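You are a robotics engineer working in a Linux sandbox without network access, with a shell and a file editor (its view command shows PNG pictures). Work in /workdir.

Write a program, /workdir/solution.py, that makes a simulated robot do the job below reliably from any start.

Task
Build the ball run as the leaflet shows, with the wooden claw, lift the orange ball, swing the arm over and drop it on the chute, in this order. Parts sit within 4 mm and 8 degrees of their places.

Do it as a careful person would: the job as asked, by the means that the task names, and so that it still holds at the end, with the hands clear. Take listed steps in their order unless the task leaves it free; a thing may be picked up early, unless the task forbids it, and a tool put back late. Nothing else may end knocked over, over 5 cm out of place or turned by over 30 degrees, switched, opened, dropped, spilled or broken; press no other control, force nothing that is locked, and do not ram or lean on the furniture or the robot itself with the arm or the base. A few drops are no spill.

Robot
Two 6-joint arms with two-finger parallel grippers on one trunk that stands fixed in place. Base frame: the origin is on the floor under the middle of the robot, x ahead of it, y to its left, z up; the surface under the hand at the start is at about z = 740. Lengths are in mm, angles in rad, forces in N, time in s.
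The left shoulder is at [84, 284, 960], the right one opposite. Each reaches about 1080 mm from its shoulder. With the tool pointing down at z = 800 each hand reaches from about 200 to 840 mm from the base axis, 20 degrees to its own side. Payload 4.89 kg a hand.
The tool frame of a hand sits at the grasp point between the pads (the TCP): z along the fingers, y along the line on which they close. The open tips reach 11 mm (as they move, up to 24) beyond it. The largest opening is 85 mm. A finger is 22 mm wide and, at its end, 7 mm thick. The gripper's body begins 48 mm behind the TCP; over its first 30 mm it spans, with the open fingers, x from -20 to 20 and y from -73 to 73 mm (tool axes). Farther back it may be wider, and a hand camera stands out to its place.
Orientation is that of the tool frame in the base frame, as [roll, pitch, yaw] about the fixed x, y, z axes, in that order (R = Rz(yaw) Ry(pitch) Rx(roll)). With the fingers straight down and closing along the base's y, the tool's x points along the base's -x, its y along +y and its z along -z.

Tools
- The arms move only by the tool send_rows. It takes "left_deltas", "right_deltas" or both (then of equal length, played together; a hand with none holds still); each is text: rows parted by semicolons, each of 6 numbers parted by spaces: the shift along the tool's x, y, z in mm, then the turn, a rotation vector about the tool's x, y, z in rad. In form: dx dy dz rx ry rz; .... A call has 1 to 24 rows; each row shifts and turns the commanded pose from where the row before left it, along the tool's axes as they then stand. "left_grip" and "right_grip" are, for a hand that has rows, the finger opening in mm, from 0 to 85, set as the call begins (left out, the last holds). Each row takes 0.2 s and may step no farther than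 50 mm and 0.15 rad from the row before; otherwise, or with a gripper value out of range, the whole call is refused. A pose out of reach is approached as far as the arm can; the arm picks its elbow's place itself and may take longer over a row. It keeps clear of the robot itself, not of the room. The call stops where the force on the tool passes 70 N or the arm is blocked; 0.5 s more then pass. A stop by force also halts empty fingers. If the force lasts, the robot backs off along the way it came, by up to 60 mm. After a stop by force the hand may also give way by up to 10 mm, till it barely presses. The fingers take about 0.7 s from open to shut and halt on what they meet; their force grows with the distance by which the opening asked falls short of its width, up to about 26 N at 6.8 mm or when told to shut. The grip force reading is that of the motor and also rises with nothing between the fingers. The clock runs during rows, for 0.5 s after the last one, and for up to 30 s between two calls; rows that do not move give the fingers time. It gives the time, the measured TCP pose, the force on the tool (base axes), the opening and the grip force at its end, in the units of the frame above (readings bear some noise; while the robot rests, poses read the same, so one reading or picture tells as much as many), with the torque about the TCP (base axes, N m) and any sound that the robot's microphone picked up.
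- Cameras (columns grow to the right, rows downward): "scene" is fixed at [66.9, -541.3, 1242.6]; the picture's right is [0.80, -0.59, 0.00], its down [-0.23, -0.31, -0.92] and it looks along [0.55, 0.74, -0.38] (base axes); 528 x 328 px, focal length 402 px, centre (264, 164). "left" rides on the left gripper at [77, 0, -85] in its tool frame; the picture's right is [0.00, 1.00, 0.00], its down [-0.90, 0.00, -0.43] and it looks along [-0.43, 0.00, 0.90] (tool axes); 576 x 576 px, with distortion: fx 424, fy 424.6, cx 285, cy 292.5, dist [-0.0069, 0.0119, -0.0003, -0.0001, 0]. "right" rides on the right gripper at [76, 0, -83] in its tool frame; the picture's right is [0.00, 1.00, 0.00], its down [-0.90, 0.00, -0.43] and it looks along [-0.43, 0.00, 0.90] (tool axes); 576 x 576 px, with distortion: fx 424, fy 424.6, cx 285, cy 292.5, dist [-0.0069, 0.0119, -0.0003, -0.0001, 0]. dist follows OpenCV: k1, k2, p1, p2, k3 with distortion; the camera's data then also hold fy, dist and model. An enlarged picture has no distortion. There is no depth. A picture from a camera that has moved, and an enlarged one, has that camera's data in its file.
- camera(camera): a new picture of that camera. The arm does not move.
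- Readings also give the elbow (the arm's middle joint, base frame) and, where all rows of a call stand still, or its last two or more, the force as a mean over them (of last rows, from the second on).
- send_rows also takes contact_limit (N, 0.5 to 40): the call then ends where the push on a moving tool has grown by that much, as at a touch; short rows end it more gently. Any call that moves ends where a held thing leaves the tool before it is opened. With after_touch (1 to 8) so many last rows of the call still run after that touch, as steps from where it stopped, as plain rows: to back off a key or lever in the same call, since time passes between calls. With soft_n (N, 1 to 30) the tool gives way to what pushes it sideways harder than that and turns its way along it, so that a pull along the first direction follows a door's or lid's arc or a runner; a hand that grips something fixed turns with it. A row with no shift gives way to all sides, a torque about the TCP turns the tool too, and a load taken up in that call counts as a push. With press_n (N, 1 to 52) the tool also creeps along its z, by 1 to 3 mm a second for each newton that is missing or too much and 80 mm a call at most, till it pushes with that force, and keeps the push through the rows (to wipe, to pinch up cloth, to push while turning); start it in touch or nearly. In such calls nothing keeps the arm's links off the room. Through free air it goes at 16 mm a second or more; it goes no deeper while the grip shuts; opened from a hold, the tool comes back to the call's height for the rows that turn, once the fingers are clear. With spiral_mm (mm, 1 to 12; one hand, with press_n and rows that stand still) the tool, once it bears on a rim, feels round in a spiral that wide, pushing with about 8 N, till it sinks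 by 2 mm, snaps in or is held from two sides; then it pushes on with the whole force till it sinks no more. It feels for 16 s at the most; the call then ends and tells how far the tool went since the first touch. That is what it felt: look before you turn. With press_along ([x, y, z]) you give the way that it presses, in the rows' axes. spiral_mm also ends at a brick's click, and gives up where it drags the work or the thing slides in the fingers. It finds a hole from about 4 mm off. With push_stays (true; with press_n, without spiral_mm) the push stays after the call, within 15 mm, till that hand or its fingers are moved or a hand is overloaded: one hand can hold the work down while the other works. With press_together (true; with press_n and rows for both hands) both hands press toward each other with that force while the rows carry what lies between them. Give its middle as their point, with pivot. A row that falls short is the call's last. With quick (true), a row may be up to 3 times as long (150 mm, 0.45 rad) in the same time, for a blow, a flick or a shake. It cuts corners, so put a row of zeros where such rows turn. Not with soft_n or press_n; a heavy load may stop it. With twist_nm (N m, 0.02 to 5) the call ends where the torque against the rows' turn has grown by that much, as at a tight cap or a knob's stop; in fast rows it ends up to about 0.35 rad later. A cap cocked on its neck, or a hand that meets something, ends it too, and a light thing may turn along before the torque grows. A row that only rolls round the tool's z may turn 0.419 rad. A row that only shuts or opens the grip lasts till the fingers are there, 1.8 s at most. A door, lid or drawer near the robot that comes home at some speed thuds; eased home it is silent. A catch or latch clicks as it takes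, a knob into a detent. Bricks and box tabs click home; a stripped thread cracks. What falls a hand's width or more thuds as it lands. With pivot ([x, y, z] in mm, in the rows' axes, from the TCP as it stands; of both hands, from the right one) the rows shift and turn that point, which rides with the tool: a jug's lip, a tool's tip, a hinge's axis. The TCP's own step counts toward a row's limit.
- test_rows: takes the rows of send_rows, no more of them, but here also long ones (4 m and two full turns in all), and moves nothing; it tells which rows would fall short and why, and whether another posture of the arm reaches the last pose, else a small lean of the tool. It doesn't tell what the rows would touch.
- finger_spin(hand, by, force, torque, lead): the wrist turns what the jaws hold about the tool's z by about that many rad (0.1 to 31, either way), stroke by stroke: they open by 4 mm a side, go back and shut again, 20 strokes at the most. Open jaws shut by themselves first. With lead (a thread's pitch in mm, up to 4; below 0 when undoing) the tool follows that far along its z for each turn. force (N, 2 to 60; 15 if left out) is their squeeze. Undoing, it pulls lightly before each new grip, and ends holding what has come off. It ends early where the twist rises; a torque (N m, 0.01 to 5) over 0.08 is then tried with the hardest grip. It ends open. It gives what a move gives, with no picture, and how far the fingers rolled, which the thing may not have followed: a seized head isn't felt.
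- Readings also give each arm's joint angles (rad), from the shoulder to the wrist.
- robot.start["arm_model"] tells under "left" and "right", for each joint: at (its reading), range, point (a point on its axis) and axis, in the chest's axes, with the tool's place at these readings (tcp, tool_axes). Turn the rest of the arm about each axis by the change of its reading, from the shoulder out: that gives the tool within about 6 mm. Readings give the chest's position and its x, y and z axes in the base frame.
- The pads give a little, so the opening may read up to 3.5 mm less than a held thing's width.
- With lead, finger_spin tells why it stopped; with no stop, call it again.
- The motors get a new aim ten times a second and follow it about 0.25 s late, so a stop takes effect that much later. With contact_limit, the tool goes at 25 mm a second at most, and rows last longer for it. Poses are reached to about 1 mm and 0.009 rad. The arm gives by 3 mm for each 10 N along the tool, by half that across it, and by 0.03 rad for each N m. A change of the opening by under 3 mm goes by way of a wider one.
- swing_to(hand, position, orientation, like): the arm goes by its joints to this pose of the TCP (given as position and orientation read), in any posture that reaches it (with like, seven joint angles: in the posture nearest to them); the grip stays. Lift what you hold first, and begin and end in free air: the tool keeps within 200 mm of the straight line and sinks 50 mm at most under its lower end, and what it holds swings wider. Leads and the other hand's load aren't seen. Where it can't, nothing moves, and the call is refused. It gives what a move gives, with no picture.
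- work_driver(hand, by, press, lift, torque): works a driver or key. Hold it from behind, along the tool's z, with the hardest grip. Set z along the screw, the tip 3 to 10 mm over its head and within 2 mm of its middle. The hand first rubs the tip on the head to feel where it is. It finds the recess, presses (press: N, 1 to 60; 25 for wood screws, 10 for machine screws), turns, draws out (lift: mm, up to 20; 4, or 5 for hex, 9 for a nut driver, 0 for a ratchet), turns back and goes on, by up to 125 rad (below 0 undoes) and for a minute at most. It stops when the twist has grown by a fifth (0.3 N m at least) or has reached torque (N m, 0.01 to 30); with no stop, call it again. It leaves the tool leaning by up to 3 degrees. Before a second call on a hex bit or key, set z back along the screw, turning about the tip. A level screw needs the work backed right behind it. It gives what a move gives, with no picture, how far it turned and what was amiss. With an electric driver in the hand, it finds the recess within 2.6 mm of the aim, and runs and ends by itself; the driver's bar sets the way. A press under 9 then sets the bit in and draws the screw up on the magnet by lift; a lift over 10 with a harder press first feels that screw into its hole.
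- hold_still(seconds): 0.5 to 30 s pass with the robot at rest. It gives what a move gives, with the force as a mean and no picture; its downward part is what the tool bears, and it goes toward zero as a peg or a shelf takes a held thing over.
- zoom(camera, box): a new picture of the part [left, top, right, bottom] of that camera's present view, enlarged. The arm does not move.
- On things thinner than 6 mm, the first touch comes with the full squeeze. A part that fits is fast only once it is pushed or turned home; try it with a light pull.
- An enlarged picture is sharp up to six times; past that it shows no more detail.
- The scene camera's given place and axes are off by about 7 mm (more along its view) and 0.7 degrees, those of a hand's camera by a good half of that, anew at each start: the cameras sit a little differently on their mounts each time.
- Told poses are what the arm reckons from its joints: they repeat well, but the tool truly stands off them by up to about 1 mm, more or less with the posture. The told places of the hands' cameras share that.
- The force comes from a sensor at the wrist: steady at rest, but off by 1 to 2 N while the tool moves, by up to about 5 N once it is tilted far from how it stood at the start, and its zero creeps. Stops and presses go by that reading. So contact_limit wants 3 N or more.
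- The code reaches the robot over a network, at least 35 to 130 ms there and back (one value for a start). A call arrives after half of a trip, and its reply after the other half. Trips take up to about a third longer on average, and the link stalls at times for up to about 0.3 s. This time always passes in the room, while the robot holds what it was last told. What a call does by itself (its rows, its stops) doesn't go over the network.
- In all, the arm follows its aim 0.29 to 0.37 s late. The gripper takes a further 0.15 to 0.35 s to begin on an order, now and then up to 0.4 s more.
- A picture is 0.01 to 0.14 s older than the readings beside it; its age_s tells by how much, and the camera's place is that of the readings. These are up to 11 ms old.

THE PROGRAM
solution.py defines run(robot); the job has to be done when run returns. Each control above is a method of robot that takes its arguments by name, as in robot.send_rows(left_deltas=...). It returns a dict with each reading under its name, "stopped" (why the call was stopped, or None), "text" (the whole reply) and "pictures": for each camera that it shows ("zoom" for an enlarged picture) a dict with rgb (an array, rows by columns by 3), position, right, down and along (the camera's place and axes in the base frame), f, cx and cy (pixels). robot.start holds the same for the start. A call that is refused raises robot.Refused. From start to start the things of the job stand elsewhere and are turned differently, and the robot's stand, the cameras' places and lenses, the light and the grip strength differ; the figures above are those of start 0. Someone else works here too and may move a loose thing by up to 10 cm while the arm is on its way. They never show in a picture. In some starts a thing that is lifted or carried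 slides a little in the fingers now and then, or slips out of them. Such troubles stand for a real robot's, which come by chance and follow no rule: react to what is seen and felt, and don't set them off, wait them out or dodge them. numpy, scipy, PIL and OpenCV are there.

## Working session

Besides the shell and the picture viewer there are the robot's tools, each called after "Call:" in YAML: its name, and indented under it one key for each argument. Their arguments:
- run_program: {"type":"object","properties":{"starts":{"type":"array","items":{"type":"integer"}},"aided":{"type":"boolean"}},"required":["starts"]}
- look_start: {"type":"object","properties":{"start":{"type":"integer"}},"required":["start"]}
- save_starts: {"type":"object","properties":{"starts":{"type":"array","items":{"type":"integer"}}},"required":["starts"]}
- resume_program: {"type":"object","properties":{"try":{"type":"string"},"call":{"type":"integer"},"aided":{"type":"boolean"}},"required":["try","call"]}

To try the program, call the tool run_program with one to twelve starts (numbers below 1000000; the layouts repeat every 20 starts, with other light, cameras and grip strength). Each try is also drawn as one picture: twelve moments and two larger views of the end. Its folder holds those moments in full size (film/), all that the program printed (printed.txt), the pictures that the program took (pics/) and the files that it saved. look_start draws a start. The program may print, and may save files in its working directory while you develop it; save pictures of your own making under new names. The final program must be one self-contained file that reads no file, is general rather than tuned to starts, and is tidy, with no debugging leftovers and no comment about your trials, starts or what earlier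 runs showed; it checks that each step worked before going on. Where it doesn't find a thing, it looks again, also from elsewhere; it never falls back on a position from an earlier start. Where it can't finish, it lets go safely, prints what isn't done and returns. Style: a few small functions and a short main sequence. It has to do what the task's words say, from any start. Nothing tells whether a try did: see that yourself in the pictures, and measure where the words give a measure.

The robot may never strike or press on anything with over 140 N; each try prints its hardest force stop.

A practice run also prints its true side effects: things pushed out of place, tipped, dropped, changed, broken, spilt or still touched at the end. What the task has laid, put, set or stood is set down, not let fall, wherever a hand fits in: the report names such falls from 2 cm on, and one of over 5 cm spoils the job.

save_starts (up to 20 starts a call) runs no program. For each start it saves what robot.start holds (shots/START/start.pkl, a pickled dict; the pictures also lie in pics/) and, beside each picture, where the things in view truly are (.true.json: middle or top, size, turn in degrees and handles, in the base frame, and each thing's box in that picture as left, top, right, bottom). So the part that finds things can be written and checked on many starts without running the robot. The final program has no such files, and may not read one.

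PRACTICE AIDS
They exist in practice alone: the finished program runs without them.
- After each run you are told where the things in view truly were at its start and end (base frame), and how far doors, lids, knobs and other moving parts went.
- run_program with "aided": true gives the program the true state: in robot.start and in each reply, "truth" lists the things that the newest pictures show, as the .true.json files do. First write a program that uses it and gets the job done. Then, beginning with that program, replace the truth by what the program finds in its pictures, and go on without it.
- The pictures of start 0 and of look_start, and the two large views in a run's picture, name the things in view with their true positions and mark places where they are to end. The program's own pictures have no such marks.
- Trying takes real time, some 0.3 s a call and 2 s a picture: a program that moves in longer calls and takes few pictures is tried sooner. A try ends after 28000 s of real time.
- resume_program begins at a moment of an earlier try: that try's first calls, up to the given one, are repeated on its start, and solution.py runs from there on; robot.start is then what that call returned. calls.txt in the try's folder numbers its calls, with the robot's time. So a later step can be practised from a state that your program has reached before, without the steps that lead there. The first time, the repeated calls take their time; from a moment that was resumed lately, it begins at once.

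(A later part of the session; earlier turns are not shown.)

```bash
cd /workdir; sed -n 1,420p work.py
```

```text
"""Builds the ball run of the leaflet, then drops the orange ball on its chute with the wooden claw.

Poses are 4x4 matrices, in mm and degrees. Once a hand has found the slots of the course plate, it works in
the deck's frame: the origin is on the deck under the crane's upright axis, x points away from the robot.
"""
from collections import defaultdict, namedtuple
from contextlib import suppress
from functools import cache, cached_property, partial
from itertools import islice, permutations, product

import cv2
import numpy as np
from numpy.linalg import inv, norm
from scipy.optimize import least_squares
from scipy.spatial.transform import Rotation

RANDOM = np.random.default_rng(0)


class Trouble(Exception):
    """A step did not work."""


# ---------------------------------------------------------------- poses

def matrices(sixes):
    """The poses for rows of x, y, z, yaw, pitch and roll."""
    rows = np.reshape(sixes, (-1, 6))
    poses = np.tile(np.eye(4), (len(rows), 1, 1))
    poses[:, :3, :3] = Rotation.from_euler("ZYX", rows[:, 3:], degrees=True).as_matrix()
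    poses[:, :3, 3] = rows[:, :3]
    return poses.reshape(*np.shape(sixes)[:-1], 4, 4)


def pose(at=(0, 0, 0), yaw=0.0, pitch=0.0, roll=0.0):
    return matrices([*at, yaw, pitch, roll])


def angles(matrix):
    return Rotation.from_matrix(matrix[:3, :3]).as_euler("ZYX", degrees=True)


def apply(matrix, points):
    return np.asarray(points, float) @ matrix[:3, :3].T + matrix[:3, 3]


def gap(a, b):
    """The distance and the angle between two poses."""
    return norm(a[:3, 3] - b[:3, 3]), np.degrees(Rotation.from_matrix(a[:3, :3].T @ b[:3, :3]).magnitude())


def within(a, b, distance, angle):
    return bool(np.all(np.less(gap(a, b), (distance, angle))))


DOWN = np.diag([-1.0, 1.0, -1.0, 1.0])


def pointing(at, yaw=0.0, lean=0.0):
    """A tool pose: the camera faces along yaw, and the fingers lean that way from straight down."""
    return pose(at, yaw, -lean) @ DOWN


def raised(matrix, by):
    return pose((0, 0, by)) @ matrix


def backed(tool, by):
    return tool @ pose((0, 0, -by))


def line(start, goal, step):
    """The tool poses of an eased straight way that never winds the wrist past half a turn."""
    first, last = (np.r_[tool[:3, 3], angles(tool @ DOWN)] for tool in (start, goal))
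    length = max(norm((last - first)[:3]) / step, np.abs(last - first)[3:].sum() / 7)
    shares = (1 - np.cos(np.linspace(0, np.pi, int(length * np.pi / 2) + 2)[1:, None])) / 2
    return matrices(first + (last - first) * shares) @ DOWN


# ---------------------------------------------------------------- the kit

TABLE_IN_BASE = 740.0
TABLE, PLATE = -14.0, 9.0
SLOTS = np.array([(0, y, PLATE) for y in (-165, -235, -305, -436)])
RACK = np.array([(-155, y, 0) for y in (-435, -490, -380, -545)])
FIXTURES = [  # ranges in x, y and z
    ((-900, 900), (-1500, 900), (-200, TABLE)), ((-235, 85), (-600, 200), (-200, 0)),  # table, deck
    ((-55, 55), (-450, -130), (-20, PLATE)), ((-33, 33), (-408, -342), (-20, 14)),  # plate, disc
    ((-62, 62), (-457, -410), (-20, 6)), ((-62, 62), (-170, -123), (-20, 6)),  # the plate's fence
    *(((-180, -130), (y - 11.5, y + 11.5), (-20, 14)) for y in RACK[:, 1]),
    *(((-192, -118), (y - 3, y + 3), (-20, 6)) for y in (-190, -260)),  # rests for the chute
    ((-55, 55), (-55, 55), (-20, 12)), ((-33, 33), (-33, 33), (0, 22)), ((-30, 30), (-25, 25), (0, 125)),  # crane
    ((-190, -150), (-20, 20), (0, 70)),  # the ball on its tee
    *(((x, 330), (-425, 25), (-20, z)) for x, z in ((103, 65), (143, 145), (188, 270))),  # leaflet
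    ((55, 330), (-675, -385), (276, 296)), ((85, 330), (-650, -420), (296, 420)),  # shelves and what is on them
    ((55, 330), (70, 360), (276, 296)), ((85, 330), (100, 340), (296, 420))]
TEE = np.array([-170, 0, 50])
RIDGE, GROOVE, CURVE = (1, 2, 0), (2, 2, 0), (1, 1, 0)

# The tool's pose on the part, the width held, the opening to come with, and how much farther to feel for the ground.
Grasp = namedtuple("Grasp", "tool width opening feel cost")


def tip_length(opening):
    """How far the fingertips reach beyond the tool's point."""
    return np.sqrt(57 ** 2 - (opening / 2 - 5.5) ** 2) - 32.5


def prism(outline, length, place, smooth=False):
    """Samples of the edges of an outline, given anticlockwise, drawn out along z.

    Each holds its point, its direction, its two faces' normals, and how many of these face a camera that sees it.
    """
    up = np.array([0, 0, length / 2])
    corners = np.insert(np.array(outline, float), 2, 0, axis=1)
    normals = np.cross(np.roll(corners, -1, axis=0) - corners, up)
    samples = []
    for a, b, before, side in zip(corners, np.roll(corners, -1, axis=0), np.roll(normals, 1, axis=0), normals):
        kind = CURVE if smooth else RIDGE if np.cross(before, side)[2] > 0 else GROOVE
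        for start, end, *faces in [(a + up, b + up, side, up, RIDGE), (a - up, b - up, side, -up, RIDGE),
                                   (a - up, a + up, side, before, kind)]:
            count = int(norm(end - start) / 3 + 0.7)
            samples += [(start + (end - start) * (k + 0.5) / count, (end - start) / norm(end - start), *faces)
                        for k in range(count)]
    samples = np.array(samples)
    samples[:, :4] = samples[:, :4] @ place[:3, :3].T
    samples[:, 0] += place[:3, 3]
    return samples


def circle(radius, corners=32):
    turns = (np.arange(corners) + 0.5) * 2 * np.pi / corners
    return radius * np.c_[np.cos(turns), np.sin(turns)]


def block(x, y, z):
    """The edges of a box, given by its ranges."""
    return prism([(x[0], y[0]), (x[1], y[0]), (x[1], y[1]), (x[0], y[1])], np.ptp(z), pose((0, 0, np.mean(z))))


def mirrored(half):
    return [*half, *((-x, y) for x, y in half[::-1])]


class Part:
    """A thing with its frame in its middle, and the place where it belongs."""

    symmetries = [pose()]  # the turns that leave it the same
    lookalikes = []  # the turns that a rough match confuses
    stances = [pose()]  # how it may be set down for a new grasp
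    rounding = 0

    def __init__(self, name, place, edges):
        self.name, self.place, self.edges = name, place, RANDOM.permutation(np.concatenate(edges))
        self.points = self.edges[:, 0]
        self.half = np.abs(self.points).max(axis=0)
        self.span = 2 * norm(self.half) + 50
        spread = (self.points ** 2).mean(axis=0)
        self.play = np.r_[1, 1, 1, np.degrees((spread.sum() - spread[::-1]) ** -0.5)]  # what moves its edges by 1 mm

    def grounded(self, turn):
        """The pose in which, so turned, it stands on the level zero."""
        return raised(turn, -(self.points @ turn[2, :3]).min())

    def plain(self, at):
        return at

    def seated(self, at):
        return any(within(at, place, 3.3, 6) for place in self.place @ self.symmetries)


class Board(Part):
    """A trestle or the backstop: a 6 mm board with a tab at its foot."""

    symmetries = [pose(), pose(yaw=180)]
    lookalikes = [pose(pitch=spin) for spin in (90, 180, 270)]
    stances = [pose(), pose(roll=90), pose(pitch=90)]
    rests = [*(pose((0, 0, z), roll=90) for z in (0, 12, -14)),
             *(pose(roll=tilt) @ pose(pitch=spin) for spin, tilt in product((0, 90, 180, 270), (0, 30, 52, 72)))]
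    depth = 8.5

    def __init__(self, name, slot, height, notch):
        self.top = height / 2 - notch
        self.width = 64 if notch else 56
        side = [(30, 8.5), (33.8, height), (28.8, height), (25.8, height - 3), (25.8, height - notch)] if notch else \
            [(26, 8.5), (28, 10.5), (28, height - 2), (26, height)]
        edges = [prism(mirrored([(13, 0), (15, 2), (15, 8.5), *side]), 6, pose((0, 0, -height / 2), roll=90))]
        if notch:
            edges.append(prism(circle(13, 8)[::-1], 6, pose((0, 0, -1.8), roll=90)))
        super().__init__(name, pose(slot + (0, 0, height / 2 - self.depth)), edges)

    def grasps(self):
        """By its faces, from any of its four sides; or by its edges, at the body or at the tab."""
        end = self.half[2]
        sides = {0: self.top, 90: self.width / 2, 180: end, 270: self.width / 2}
        for spin, lean in product(sides, (22, 8, 36, 50, 62, -10, -30, -50)):
            tool = pose(pitch=spin) @ pointing((-3, 0, sides[spin] - 3), 0, lean)
            yield Grasp(tool, 6, 20, 0, abs(lean - 22) / 20 + bool(spin))
        body = product([self.width], (end - 14, 8, -8, 22 - end), (-40, -20, 0, 20, 32, 45), (0, -15, 15))
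        for (width, z, tilt, skew), side, spare in product([*body, (30, -end - 5, 0, 0)], (-1, 1), (14, 8)):
            reach = np.dot((tip_length(width), 11, -width / 2), np.sin(np.radians((90 - tilt, abs(tilt), abs(skew)))))
            tool = pose((0, 2.3, z), skew) @ pointing((0, -reach, 0), 90 * side, (90 - tilt) * side)
            yield Grasp(tool, width, width + spare, 8, 5 + abs(tilt) / 12 + abs(z) / 15 + abs(skew) / 3 - spare / 6)


class Roll(Part):
    symmetries = [pose(yaw=yaw) for yaw in range(0, 360, 20)]
    rests = [pose(), pose((0, 0, -14)), pose(roll=25), pose(roll=90), pose(roll=55), pose((0, 0, -14), roll=90)]
    rounding = 48
    depth = 5

    def __init__(self):
        tape, core = (prism(outline, 48, pose(), smooth=True) for outline in (circle(48.1), circle(39.6)[::-1]))
        super().__init__("tape roll", pose((0, -375, PLATE + 24)), [tape, core[core[:, 0, 2] == 24]])
        self.play[3] = 0

    def plain(self, at):
        """The same pose, told without a turn about its axis and with that axis pointing up."""
        x, y, z = at[:3, 2] * np.copysign(1, at[2, 2])
        return pose(at[:3, 3], 0, *np.degrees([np.arctan2(x, z), -np.arctan2(y, np.hypot(x, z))]))

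    def grasps(self):
        """By its wall."""
        for side, lean in product((-1, 1), (0, 15, 40, -40)):
            tool = pointing((-lean / 6, side * (43 - abs(lean) / 30), 18), 0, lean)
            yield Grasp(tool, 11 + abs(lean) / 20, 32, 0, abs(lean) / 5)


class Chute(Part):
    """Its x points to the open end."""

    lookalikes = [pose(yaw=180)]
    stances = [pose(), pose(pitch=-90)]
    rests = [pose(), pose((0, 0, -12), pitch=14), pose((0, 0, -12), pitch=-14), pose((0, 0, -14)),
             *(pose(pitch=pitch, roll=roll) for pitch, roll in product((0, 14, -14, 28, -28), (0, 90, 180, 270)))]
    depth = 12

    def __init__(self):
        channel = prism(mirrored([(25, -25), (25, 0), (22, 0), (22, -22)]), 200, pose((0, 0, 16.5), 90, 0, 90))
        end_wall = prism(mirrored([(25, -25), (25, 0)]), 3, pose((-98.5, 0, 16.5), 90, 0, 90))
        place = pose((0, -245, 99.8), -90, 8.13) @ pose((0, 0, -16.5))
        super().__init__("chute", place, [channel[channel[:, 0, 0] > -97], end_wall])

    def grasps(self):
        """By a wall; on its side, by its floor; upside down, across both walls."""
        for x, yaw, lean in product((22, 32, -45, 84), (0, 180), (0, -12, 12, -25, 25, 42)):
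            cost = abs(x - 22) / 25 + (lean / 22) ** 2
            for side in (-1, 1):
                yield Grasp(pointing((x, 23.5 * side, 22.5), yaw, lean), 3, 20, 0, cost)
                yield Grasp(pose(roll=90 * side) @ pointing((x, -7 * side, 26), yaw, lean), 3, 20, 0, cost + 2)
            yield Grasp(pose(roll=180) @ pointing((x, 0, 11), yaw, lean), 50, 66, 0, cost + 4)


PARTS = [Board("tall trestle", SLOTS[0], 97.5, 12), Board("middle trestle", SLOTS[1], 87.5, 12),
         Board("short trestle", SLOTS[2], 77.5, 12), Roll(), Board("backstop", SLOTS[3], 98.5, 0), Chute()]

BOOM_OUTLINE = [(-7.5, -7.4), (7, 7.9), (-44.5, 64.7), (-55.5, 64.7), (-117.5, -5), (-118.5, -14), (-103, -20), (-50, 38.6)]
BOOM = Part("boom", None, [prism(BOOM_OUTLINE, 18, pose(roll=90)), prism(circle(8, 16), 25, pose((-50, 0, 77)), True),
                           block((-141.5, -100.5), (-21, 21), (-28, -22))])
LEVER = Part("jaw with the red handle", None, [prism(circle(6.5, 16), 33, pose((0, -39, -11.5)), True),
                                               block((-7, 7), (-39, -9), (-35, -29)),
                                               block((-56.5, -28.5), (-4, -0.5), (-61, -29))])
BOOM_BOXES = [((-120, 10), (-9, 9), (-20, 40)), ((-80, -20), (-9, 9), (40, 92)),
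              ((-186, -100), (-45, 45), (-62, -26)), ((-135, -107), (-59, -42), (-35, 5))]
BALL_IN_BOOM = (-170, 0, -50)


class Crane(namedtuple("Crane", "swing lift claw")):
    """The angles of the wooden arm, and how its two handles are held."""

    def boom(self):
        return pose((0, 0, 100), self.swing, self.lift)

    def lever(self):
        return self.boom() @ pose((-128, -13, 0), self.claw)

    def blue(self):
        return backed(self.boom() @ pointing((-50, 0, 81), -20, 45), 17)

    def red(self):
        return backed(self.lever() @ pointing((0, -39, -8), -56, 40), 14)


# ---------------------------------------------------------------- pictures

CAMERA = np.array([[0, -0.9026, -0.4305, 77], [1, 0, 0, 0], [0, -0.4305, 0.9026, -84], [0, 0, 0, 1]])
DIRECTIONS = 12


class View:
    """A picture without distortion, with the pose of its camera."""

    def __init__(self, picture, hand):
        self.rgb = np.asarray(picture["rgb"], np.uint8)
        self.focal, self.centre = picture["f"], np.array([picture["cx"], picture["cy"]])
        self.told = pose(picture["position"])
        self.told[:3, :3] = np.column_stack([picture[axis] for axis in ("right", "down", "along")])
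        self.camera = inv(hand.frame) @ self.told @ hand.mount

    def project(self, points):
        local = apply(inv(self.camera), points)
        return local[..., :2] / np.maximum(local[..., 2:], 1) * self.focal + self.centre

    def on_level(self, pixels, z):
        """Where the pixels' rays meet the level z."""
        rays = np.insert((pixels - self.centre) / self.focal, 2, 1, axis=-1) @ self.camera[:3, :3].T
        return self.camera[:3, 3] + rays * (z - self.camera[2, 3]) / np.minimum(rays[..., 2:], -0.01)

    @cached_property
    def edges(self):
        """Thin edges, from 0 to 1 by their contrast, in one layer for each of the DIRECTIONS."""
        image = cv2.GaussianBlur(np.sqrt(self.rgb + np.float32(8)), (0, 0), 1.0) @ np.float32([0.4, 0.4, 0.2])
        du, dv = (cv2.Sobel(image, -1, *order) for order in ((1, 0), (0, 1)))
        ridge = cv2.Canny(np.int16(du * 100), np.int16(dv * 100), 30, 52, L2gradient=True) > 0
        du, dv = du[ridge], dv[ridge]
        turns = np.arctan2(du, -dv) - np.arange(DIRECTIONS)[:, None] * np.pi / DIRECTIONS
        layers = np.zeros((DIRECTIONS, *image.shape), np.float32)
        layers[:, ridge] = np.cos(turns) ** 20 * np.tanh(np.hypot(du, dv) / 0.7)
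        return layers

    def nearness(self, blur):
        """For each direction, how much nearer each pixel is to such an edge than its surroundings are."""
        near = [np.minimum(cv2.GaussianBlur(layer, (0, 0), blur) * blur * 2.5, 1.1) for layer in self.edges]
        return np.array([layer - cv2.blur(layer, (int(blur * 6) * 2 + 1,) * 2) for layer in near])


def dark_slots(view):
    """The middles of all dark marks that have a slot's size at the plate's level."""
    grey = cv2.GaussianBlur(view.rgb.mean(axis=2).astype(np.float32), (0, 0), 0.6) + 1
    shade = grey / cv2.morphologyEx(grey, cv2.MORPH_CLOSE, np.ones((25, 25)))
    mask = cv2.resize(shade, None, fx=4, fy=4, interpolation=cv2.INTER_CUBIC) < 0.6
    middles = []
    for contour in cv2.findContours(mask.astype(np.uint8), cv2.RETR_LIST, cv2.CHAIN_APPROX_SIMPLE)[0]:
        outline = view.on_level((contour[:, 0] - 1.5) / 4, PLATE)[:, :2].astype(np.float32)
        width, length = sorted(cv2.minAreaRect(outline)[1])
        moments = cv2.moments(cv2.convexHull(outline))
        if 4.5 < width < 10 and 26 < length < 37 and cv2.contourArea(outline) > 0.6 * width * length:
            middles.append((moments["m10"] / moments["m00"], moments["m01"] / moments["m00"], PLATE))
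    return np.reshape(middles, (-1, 3))


def deck_in(view):
    """The deck's pose in the view's frame, or None unless all four slots show."""
    marks = dark_slots(view)
    for first, last in permutations(marks, 2):
        along = first - last
        deck = pose(first, np.degrees(np.arctan2(-along[0], along[1]))) @ pose(-SLOTS[0])
        misses = norm(apply(deck, SLOTS)[:, None] - marks, axis=2).min(axis=1)
        if abs(norm(along) - norm(SLOTS[0] - SLOTS[3])) < 14 and misses[:3].max() < 8:
            return deck
    return None


# ---------------------------------------------------------------- matching parts to pictures

Match = namedtuple("Match", "support pose")


def support(part, edges, poses, view, nearness):
    """For each pose, the share of the edges that the view bears out. A part seen edge-on counts for little."""
    local = np.float32(inv(view.camera) @ poses)
    turn, shift = local[:, :3, :3], local[:, :3, 3:]
    point, direction, *faces, kind = np.float32(edges).transpose(1, 2, 0)
    (x, y, z), (dx, dy, dz) = (turn @ point + shift).swapaxes(0, 1), (turn @ direction).swapaxes(0, 1)
    eye = -(turn * shift).sum(axis=1)
    facing = sum(eye @ normal > (point * normal).sum(axis=0) for normal in faces)
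    u, v = x / np.maximum(z, 1), y / np.maximum(z, 1)
    du, dv = dx - u * dz, dy - v * dz
    layer = np.int32(np.arctan2(dv, du) * (DIRECTIONS / np.pi) + DIRECTIONS + 0.5) % DIRECTIONS
    column, row = (np.int32(w * view.focal + float(centre + 0.5)) for w, centre in zip((u, v), view.centre))
    inside = (np.minimum(column, row) >= 0) & (np.maximum(column, row) < len(view.rgb))
    weight = np.sqrt(du * du + dv * dv) * ((facing >= kind[0]) & (facing <= kind[1]))
    borne = nearness[layer, row * inside, column * inside] * inside
    exposure = np.abs(eye) @ (part.half.min() / part.half) / norm(eye, axis=1)
    return (borne * weight).sum(axis=1) / (weight.sum(axis=1) + 1) * np.minimum(exposure / 0.45, 1)


def scorer(part, views, near, blur, doubt=lambda spots: 0):
    """A function that rates poses of the part, forgiving misses of about blur. Two views have to agree."""
    edges = part.edges[:int(100 + 250 / blur)]
    fields = [view.nearness(max(blur * view.focal / norm(view.camera[:3, 3] - near), 1.0)) for view in views]

    def score(poses):
        chunks = np.array_split(poses.reshape(-1, 4, 4), poses.size // 16000 + 1)
        shares = [np.concatenate([support(part, edges, chunk, *pair) for chunk in chunks]) for pair in zip(views, fields)]
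        second, best = np.sort(shares, axis=0)[-2:][[0, -1]]
        return ((5 * second + best) / 6).reshape(poses.shape[:-2]) - doubt(poses[..., :3, 3])
    return score


def climb(part, views, poses, doubt):
    """Lets each pose climb to where the views bear it out, ever more sharply, and gives the best."""
    for blur in (4, 2.5, 1.5, 0.9, 0.5):
        score = scorer(part, views, poses[0, :3, 3], blur, doubt)
        for spread in (1.5, 1.2, 1, 0.8, 0.6, 0.5):
            steps = RANDOM.normal(0, blur * spread, (len(poses), 48, 6)) * part.play
            best = np.argsort(-score(poses[:, None] @ matrices(steps)))[:, :5, None]
            poses = poses @ matrices(np.take_along_axis(steps, best, axis=1).mean(axis=1))
        poses = poses[np.argsort(-score(poses))[:len(poses) // 2 + 6]]
    return Match(float(score(poses[0])), poses[0])


def refine(part, views, guess, doubt):
    scatter = matrices(RANDOM.normal(0, 1, (20, 6)) * np.r_[part.half / 8, 4, 4, 4] * np.minimum(part.play, 1))
    return climb(part, views, np.array([guess, *guess @ scatter]), doubt)


def search(part, views, near, reach, rests, doubt):
    """Tries the part all round a point, in each of the ways that it may rest."""
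    steps = np.arange(-reach, reach + 1, 9)
    spots = matrices([(near[0] + x, near[1] + y, 3, 0, 0, 0) for x, y in product(steps, steps) if near[0] + x < 120])
    score, found = scorer(part, views, near, 5, doubt), []
    for rest, yaw in product(rests, range(0, 360, 12)):
        poses = spots @ pose(yaw=yaw) @ part.grounded(rest)
        shares = score(poses).reshape(-1, len(steps))
        peaks = np.ravel(shares == cv2.dilate(shares, np.ones((3, 3))))
        found += zip(shares.ravel()[peaks], poses[peaks])
    return climb(part, views, np.array([at for _, at in sorted(found, key=lambda pair: -pair[0])[:240]]), doubt)
```

```bash
cd /workdir; sed -n 420,760p work.py
```

```text
# ---------------------------------------------------------------- hands

WRIST_RADII = (62, 72, 82)


@cache
def gripper_balls(opening):
    """Balls (x, y, z, radius) that stand for the gripper and its camera."""
    pad, tip = opening / 2, tip_length(opening)
    finger = [(x, pad + 3.5, tip - z, 4) for x, z in product((-7.5, 0, 7.5), (4, 11, 19, 27))]
    finger += [(0, pad + 6, tip - 36, 11), (0, pad + 17, tip - 52, 16), (0, pad / 2 + 34, -52, 19),
               (0, 50, -76, 22), (0, 18, -68, 20)]
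    body = [(0, 0, -112, 42), (77, 0, -95, 27), (45, 0, -115, 25), (-50, 0, -115, 27), (0, 0, -175, 48)]
    return np.array([*finger, *(np.multiply(finger, (1, -1, 1, 1))), *body])


class Hand:
    """One arm with its camera. Both hands share the dict that holds the robot's newest reply."""

    def __init__(self, robot, name, reply):
        self.robot, self.name, self.reply = robot, name, reply
        self.side = 1 if name == "left" else -1
        self.lens = robot.start["pictures"][name]
        self.shoulder = np.add(robot.start["chest position"], robot.start["arm_model"][name]["point"][0])
        self.frame = pose((0, 0, TABLE_IN_BASE - TABLE))
        self.mount = np.eye(4)

    def read(self, what):
        return self.reply[f"{self.name}_{what}"]

    @property
    def tool(self):
        return inv(self.frame) @ pose(self.read("position"), *np.degrees(self.read("orientation"))[::-1])

    def force(self):
        self.reply.update(self.robot.hold_still(seconds=0.5))
        return self.read("contact_force") @ self.frame[:3, :3]

    def wrist(self, tools):
        """For each tool pose, the places of the wrist's three joints, from the hand to the forearm."""
        last = tools[..., :3, 3] - 242 * tools[..., :3, 2]
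        x, y, _ = np.moveaxis(last - apply(inv(self.frame), self.shoulder), -1, 0)
        heading = np.arctan2(y, x) + self.side * np.arcsin(133 / np.maximum(np.hypot(x, y), 133))
        across = np.stack([-np.sin(heading), np.cos(heading), 0 * heading], axis=-1)
        link = np.cross(tools[..., :3, 2], across)
        middle = last - 100 * link / norm(link, axis=-1, keepdims=True)
        return last, middle, middle + self.side * 133 * across

    def extent(self, tools):
        """The values of y that the hand and its wrist reach in these poses."""
        return np.ravel([tools[..., 1, 3], *(joint[..., 1] for joint in self.wrist(tools))])

    def strain(self, tools):
        """How awkward each tool pose is for this arm; infinite where it is out of reach."""
        last, middle, first = self.wrist(tools)
        reach = norm(first - apply(inv(self.frame), self.shoulder), axis=-1)
        straight = np.abs(((first - middle) / 133 * tools[..., :3, 2]).sum(axis=-1))
        twist = np.maximum(((last - middle) / 100 * tools[..., :3, 0]).sum(axis=-1), tools[..., 0, 0])
        possible = (reach > 200) & (reach < 805) & (straight < 0.88) & (twist < 0.9) & (tools[..., 2, 2] < -0.25)
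        cramped = (250 - apply(self.frame, last)[..., 0]).clip(0) / 25
        return np.where(possible, 3 * (1 + tools[..., 2, 2]) + (1 + twist) ** 2 / 2 + 20 * straight ** 4 + cramped, np.inf)

    def rows(self, poses):
        steps = [inv(a) @ b for a, b in zip([self.tool, *poses], poses)]
        rows = [np.r_[step[:3, 3], Rotation.from_matrix(step[:3, :3]).as_rotvec()] for step in steps]
        return {f"{self.name}_deltas": "; ".join(" ".join(f"{value:.5f}" for value in row) for row in rows)}

    def follow(self, poses, grip=None, **options):
        """Moves through the poses. Tells whether a touch that was asked for ended the move."""
        fingers = {} if grip is None else {f"{self.name}_grip": grip}
        for batch in (poses[first:first + 24] for first in range(0, len(poses), 24)):
            self.reply.update(self.robot.send_rows(**self.rows(batch), **fingers, **options))
            if self.reply["stopped"] and options:
                return True
            if self.reply["stopped"] or not (options or within(self.tool, batch[-1], 4, 1.5)):
                note("SHORT", gap(self.tool, batch[-1]), six(batch[-1] @ DOWN), self.read("joint angles"), self.reply["text"].split("\n")[:2])
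                raise Trouble(f"the {self.name} hand {self.reply['stopped'] or 'fell short'}")
        return False

    def go(self, goal, grip=None, step=45):
        self.follow(line(self.tool, goal, step), grip)

    def settle(self, goal):
        """Goes to the goal and takes out what the joints' friction leaves over."""
        self.go(goal, step=20)
        for _ in range(3):
            if not within(self.tool, goal, 0.6, 0.4):
                self.follow([goal] * 2)

    def touch(self, goal, force=5.0, step=5):
        """Goes slowly toward the goal. Tells whether it met something on the way."""
        return self.follow(line(self.tool, goal, step), contact_limit=force)

    def grip(self, opening):
        self.follow([self.tool] * 3, opening)

    def squeeze(self, width):
        self.grip(max(width - 14, 0))

    def release(self, opening):
        self.grip(opening)
        self.go(backed(self.tool, 80), step=25)

    def holds(self, width):
        return self.read("opening") > 1 and abs(self.read("opening") - width) < 4.5

    def look(self, at=None, size=None):
        """The hand camera's whole view, or the enlarged part that spans size round a point."""
        self.reply.update(self.robot.hold_still(seconds=0.5))
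        side = len(self.lens["rgb"])
        middle, half = np.full(2, side / 2), side / 2
        if size is not None:
            local = apply(inv(self.tool @ CAMERA @ self.mount), at)
            scale = self.lens["f"] / max(local[2], 1)
            half = np.clip(size / 2 * scale, side / 12, half)
            middle = np.clip(local[:2] * scale + (self.lens["cx"], self.lens["cy"]), half, side - half)
        box = [int(edge) for edge in (*middle - half, *middle + half)]
        return View(self.robot.zoom(camera=self.name, box=box)["pictures"]["zoom"], self)

    def vantage(self, at, swing=0, beyond=()):
        """The tool pose from which it watches a point: high up, on its own side, and beyond the given values of y."""
        offset, y_range = ((-170, 294, 0), (-200, 330)) if self.side > 0 else ((-260, -218, 0), (-680, -120))
        x, y, _ = at + apply(pose(yaw=swing), offset)
        y = max(np.r_[np.clip(y, *y_range), np.add(beyond, self.side * 250)], key=lambda y: self.side * y)
        eye = np.array([np.clip(x, -360, -170), y, 390])
        x, y, z = at - eye
        lean = np.degrees(np.arctan2(np.hypot(x, y), -z)) - 21
        return pointing(eye, np.degrees(np.arctan2(y, x)), lean) @ pose(-CAMERA[:3, 3])


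# ---------------------------------------------------------------- finding the deck

REST = {"left": pointing((-230, 190, 330), -20, 10), "right": pointing((-280, -560, 300), 20, 15)}
PLATE_VIEWS = {
    "right": [pointing((-120, -290, 260)), pointing((-90, -240, 250), -45, 8),
              pointing((-190, -290, 180), 0, 32), pointing((-90, -380, 240), 70, 12)],
    "left": [pointing((-190, -150, 260), -30), pointing((-70, -130, 280), -85, 15),
             pointing((-190, -200, 210), -35, 35), pointing((-220, -330, 220), 25, 25)]}


def find_deck(left, right):
    """Sweeps the table with the right camera until the plate's slots show, and takes the deck's frame."""
    left.go(pointing((450, 430, 360)))
    for x, y in product((480, 360, 580), (-130, -330, 60)):
        right.go(pointing((x, y, 380), 0, 22))
        deck = deck_in(right.look())
        if deck is not None:
            left.frame = right.frame = right.frame @ deck
            return
    raise Trouble("the course plate is not to be seen")


def calibrate(hand):
    """Fits the deck's frame, and how the camera sits on the hand, to the slots as seen from several sides."""
    sightings = []
    for tool in PLATE_VIEWS[hand.name]:
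        hand.go(tool)
        view = hand.look(SLOTS.mean(axis=0), 380)
        sightings += [(view, slot, view.project(mark)) for slot, mark in product(SLOTS, dark_slots(view))
                      if norm(slot - mark) < 30]

    def misses(fit):
        for view, _, _ in sightings:
            view.camera = inv(hand.frame @ pose(fit[6:9], fit[9])) @ view.told @ matrices(fit[:6])
        pixels = [view.project(slot) - pixel for view, slot, pixel in sightings]
        return np.r_[np.ravel(pixels), fit[:3] / 15, fit[3:6] / 1.5, fit[8] / 6]

    rough = least_squares(misses, np.zeros(10), loss="soft_l1")
    fit = least_squares(misses, rough.x, loss="cauchy", f_scale=0.6)
    if len(sightings) < 10 or np.median(np.abs(fit.fun)) > 1:
        raise Trouble(f"the {hand.name} camera does not see the slots clearly")
    hand.frame, hand.mount = hand.frame @ pose(fit.x[6:9], fit.x[9]), matrices(fit.x[:6])
    note("calib", hand.name, len(sightings), np.median(np.abs(fit.fun)), fit.x[:6], six(hand.frame)[:4])


# ---------------------------------------------------------------- the bench

class Bench:
    """The two hands, and how the parts and the crane were last seen."""

    def __init__(self, robot):
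        reply = dict(robot.start)
        self.hands = self.left, self.right = Hand(robot, "left", reply), Hand(robot, "right", reply)
        self.seen = {}
        self.crane = Crane(0, 35, 0)

    def distance(self, points, without=None):
        """How far each point is from the nearest fixture or part."""
        ranges = [(np.eye(4), box) for box in FIXTURES] + [(self.crane.boom(), box) for box in BOOM_BOXES]
        boxes = [(frame, np.mean(box, axis=1), np.ptp(box, axis=1) / 2, 0) for frame, box in ranges]
        boxes += [(at, 0, part.half, part.rounding) for part, at in self.seen.items() if part is not without]
        least = np.inf
        for frame, middle, half, rounding in boxes:
            x, y, z = (np.abs(apply(inv(frame), points.reshape(-1, 3)) - middle) - half + (rounding, rounding, 0)).T
            flat = np.hypot(x.clip(0), y.clip(0)) + np.maximum(x, y).clip(None, 0) - rounding
            least = np.minimum(least, np.hypot(flat.clip(0), z.clip(0)) + np.maximum(flat, z).clip(None, 0))
        return least.reshape(points.shape[:-1])

    def clearance(self, hand, tools, balls, without=None):
        """For each tool pose, how much room the wrist and the balls that ride with the tool have."""
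        riders = balls[..., :3] @ tools[..., :3, :3].swapaxes(-1, -2) + tools[..., None, :3, 3]
        wrist = np.stack(hand.wrist(tools), axis=-2)
        return np.minimum((self.distance(riders, without) - balls[..., 3]).min(axis=-1),
                          (self.distance(wrist, without) - WRIST_RADII).min(axis=-1))

    def route(self, hand, start, goal, opening, load=None, hold=None):
        """The stops of the easiest clear way, for the hand and the load that it holds in the given pose."""
        balls = gripper_balls(opening)
        if load:
            balls = np.r_[balls, np.insert(apply(hold, load.points[:150]), 3, 5, axis=1)]
        ends = np.array([start, goal])
        tight = self.clearance(hand, ends, balls, load) - 3
        for margin, way in product((8,) if load else (25, 6), sorted(ways(start, goal), key=partial(effort, load))):
            poses = trace(way)
            if np.isfinite(hand.strain(poses[1:])).all():
                needed = (tight + 0.15 * norm(poses[:, None, :3, 3] - ends[:, :3, 3], axis=-1)).min(axis=1)
                if (self.clearance(hand, poses, balls, load) > np.minimum(needed, margin)).all():
                    return way
        raise Trouble(f"the {hand.name} hand has no clear way")

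    def travel(self, hand, goal, grip=None, load=None, watched=None):
        """Takes a clear way to the goal. The other hand may keep out of it and watch a point."""
        hold = inv(hand.tool) @ self.seen[load] if load else None
        way = self.route(hand, hand.tool, goal, grip or hand.read("opening"), load, hold)
        try:
            if watched is not None:
                self.face(self.other(hand), watched, beyond=hand.extent(trace(way)))
            for stop in way[1:]:
                if not within(hand.tool, stop, 3, 1):
                    hand.go(stop, grip, 30 if load else 45)
            if watched is not None:
                self.face(self.other(hand), watched, beyond=hand.extent(goal))
        finally:
            if load:
                self.seen[load] = hand.tool @ hold

    def face(self, hand, at, swing=0, beyond=()):
        vantage = hand.vantage(at, swing, beyond)
        if not within(hand.tool, vantage, 40, 8):
            self.travel(hand, vantage, 85)

    def watch(self, at, size=None, swing=0):
        """Both hands look at a point. The one that moves outward goes first."""
        for hand in sorted(self.hands, key=lambda hand: hand.side * (hand.tool - hand.vantage(at, swing))[1, 3]):
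            self.face(hand, at, swing)
        return [hand.look(at, size) for hand in self.hands]

    def glance(self, part):
        """Both hands look at the part from where they are."""
        return [hand.look(self.seen[part][:3, 3], part.span) for hand in self.hands]

    def other(self, hand):
        return self.right if hand is self.left else self.left

    def taken(self, spots):
        """Tells which spots hold a part that has been seen."""
        return sum(norm(spots - at[:3, 3], axis=-1) < 18 for at in self.seen.values())


def ways(start, goal):
    """The straight way, and ways that may step aside, then go up, across or along a lane, and down."""
    yield [start, goal]
    steps = ((0, 0), (0, -90), (0, 90), (-90, 0), (90, 0))
    for step, rise, lane in product(steps, (0, 20, 40, 60, 90, 130, 180), (None, -75, -330)):
        first = pose((*step, 0)) @ start
        over = [raised(tool, max(start[2, 3], goal[2, 3]) + rise - tool[2, 3]) for tool in (first, goal)]
        ends = over if lane is None else [pose((lane - tool[0, 3], 0, 0)) @ tool for tool in over]
        upright = [pointing(tool[:3, 3], angles(tool @ DOWN)[0]) for tool in ends]
        for middle in ([], upright):
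            yield [start, first, over[0], ends[0], *middle, ends[1], over[1], goal]


def trace(way):
    return np.concatenate([line(*leg, 18) for leg in zip(way, way[1:])])


def effort(load, way):
    """The length of a way. Height counts threefold, and so does the stretch on which a load passes the ball."""
    stops = np.array(way)[:, :3, 3]
    from_ball = norm((np.linspace(stops[:-1], stops[1:], 12) - TEE)[..., :2], axis=-1)
    wary = np.clip(4 - from_ball / 50, 1, 3).mean(axis=0) if load else 1
    return (norm(np.diff(stops, axis=0) * (1, 1, 3), axis=1) * wary).sum() + len(way)


# ---------------------------------------------------------------- finding the parts

CLEARLY_SEEN, PARTLY_SEEN, FAINTLY_SEEN = 0.26, 0.15, 0.12
SEARCH_SPOTS = np.array([(-170, -220, 20), (-170, 110, 20), (-130, -470, 20)])
SWINGS = (0, 30, -30)


def inspect(bench, part, guess):
    """Looks closely at where the part may be, from more sides if in doubt. Notes where it is, and tells if so."""
    views = []
    for swing in SWINGS:
        views += bench.watch(guess[:3, 3], part.span, swing)
        match = refine(part, views, part.plain(guess), bench.taken)
        rivals = [refine(part, views, match.pose @ turn, bench.taken) for turn in part.lookalikes]
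        match = max([match, *rivals], key=lambda rival: rival.support)
        note("inspect", part.name, views[-2].index, match.support, six(match.pose), true(part.name), [round(r.support, 2) for r in rivals])
        if match.support > CLEARLY_SEEN:
            bench.seen[part] = part.plain(match.pose)
        if match.support > CLEARLY_SEEN or not (shows(part, views, guess, PARTLY_SEEN) or match.support > PARTLY_SEEN):
            break
    return part in bench.seen


def shows(part, views, at, share):
    """Tells whether any of the views shows that share of the part, just there."""
    return any(scorer(part, [view], at[:3, 3], 1.5)(at) > share for view in views)


def locate(bench, part):
    """Finds the part: where it was last seen, else round there, else anywhere, looking from several sides."""
    last = bench.seen.pop(part, None)
    if last is not None and inspect(bench, part, last):
        return
    tries = [(swing, tuple(spot), 220) for swing, spot in product(SWINGS, SEARCH_SPOTS)]
    if last is not None:
        tries = [(swing, (*last[:2, 3], 20), 126) for swing in SWINGS] + tries
    views = defaultdict(list)
    for swing, spot, reach in tries:
        views[spot] += bench.watch(np.array(spot), 3 * reach, swing)
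        rests = part.rests[:4] if last is None and not swing else part.rests
        odd_rests = matrices(RANDOM.uniform(-180, 180, (1 + abs(swing) // 3, 6)) * (0, 0, 0, 0, 0.5, 1))
        match = search(part, views[spot], spot, reach, [*rests, *odd_rests], bench.taken)
        note("search", part.name, views[spot][-2].index, np.round(spot), match.support, six(match.pose))
        if match.support > FAINTLY_SEEN and inspect(bench, part, match.pose):
            return
    raise Trouble(f"the {part.name} is not to be seen")


def survey(bench):
    """Finds the deck, tunes both cameras on it and finds the parts that lie about."""
    find_deck(*bench.hands)
    for hand, other in permutations(bench.hands[::-1]):
        other.go(REST[other.name])
        calibrate(hand)
    boards = [part for part in PARTS if isinstance(part, Board)]
    bench.seen = {part: raised(pose(spot), part.half[2]) for part, spot in zip(boards, RACK)}
```

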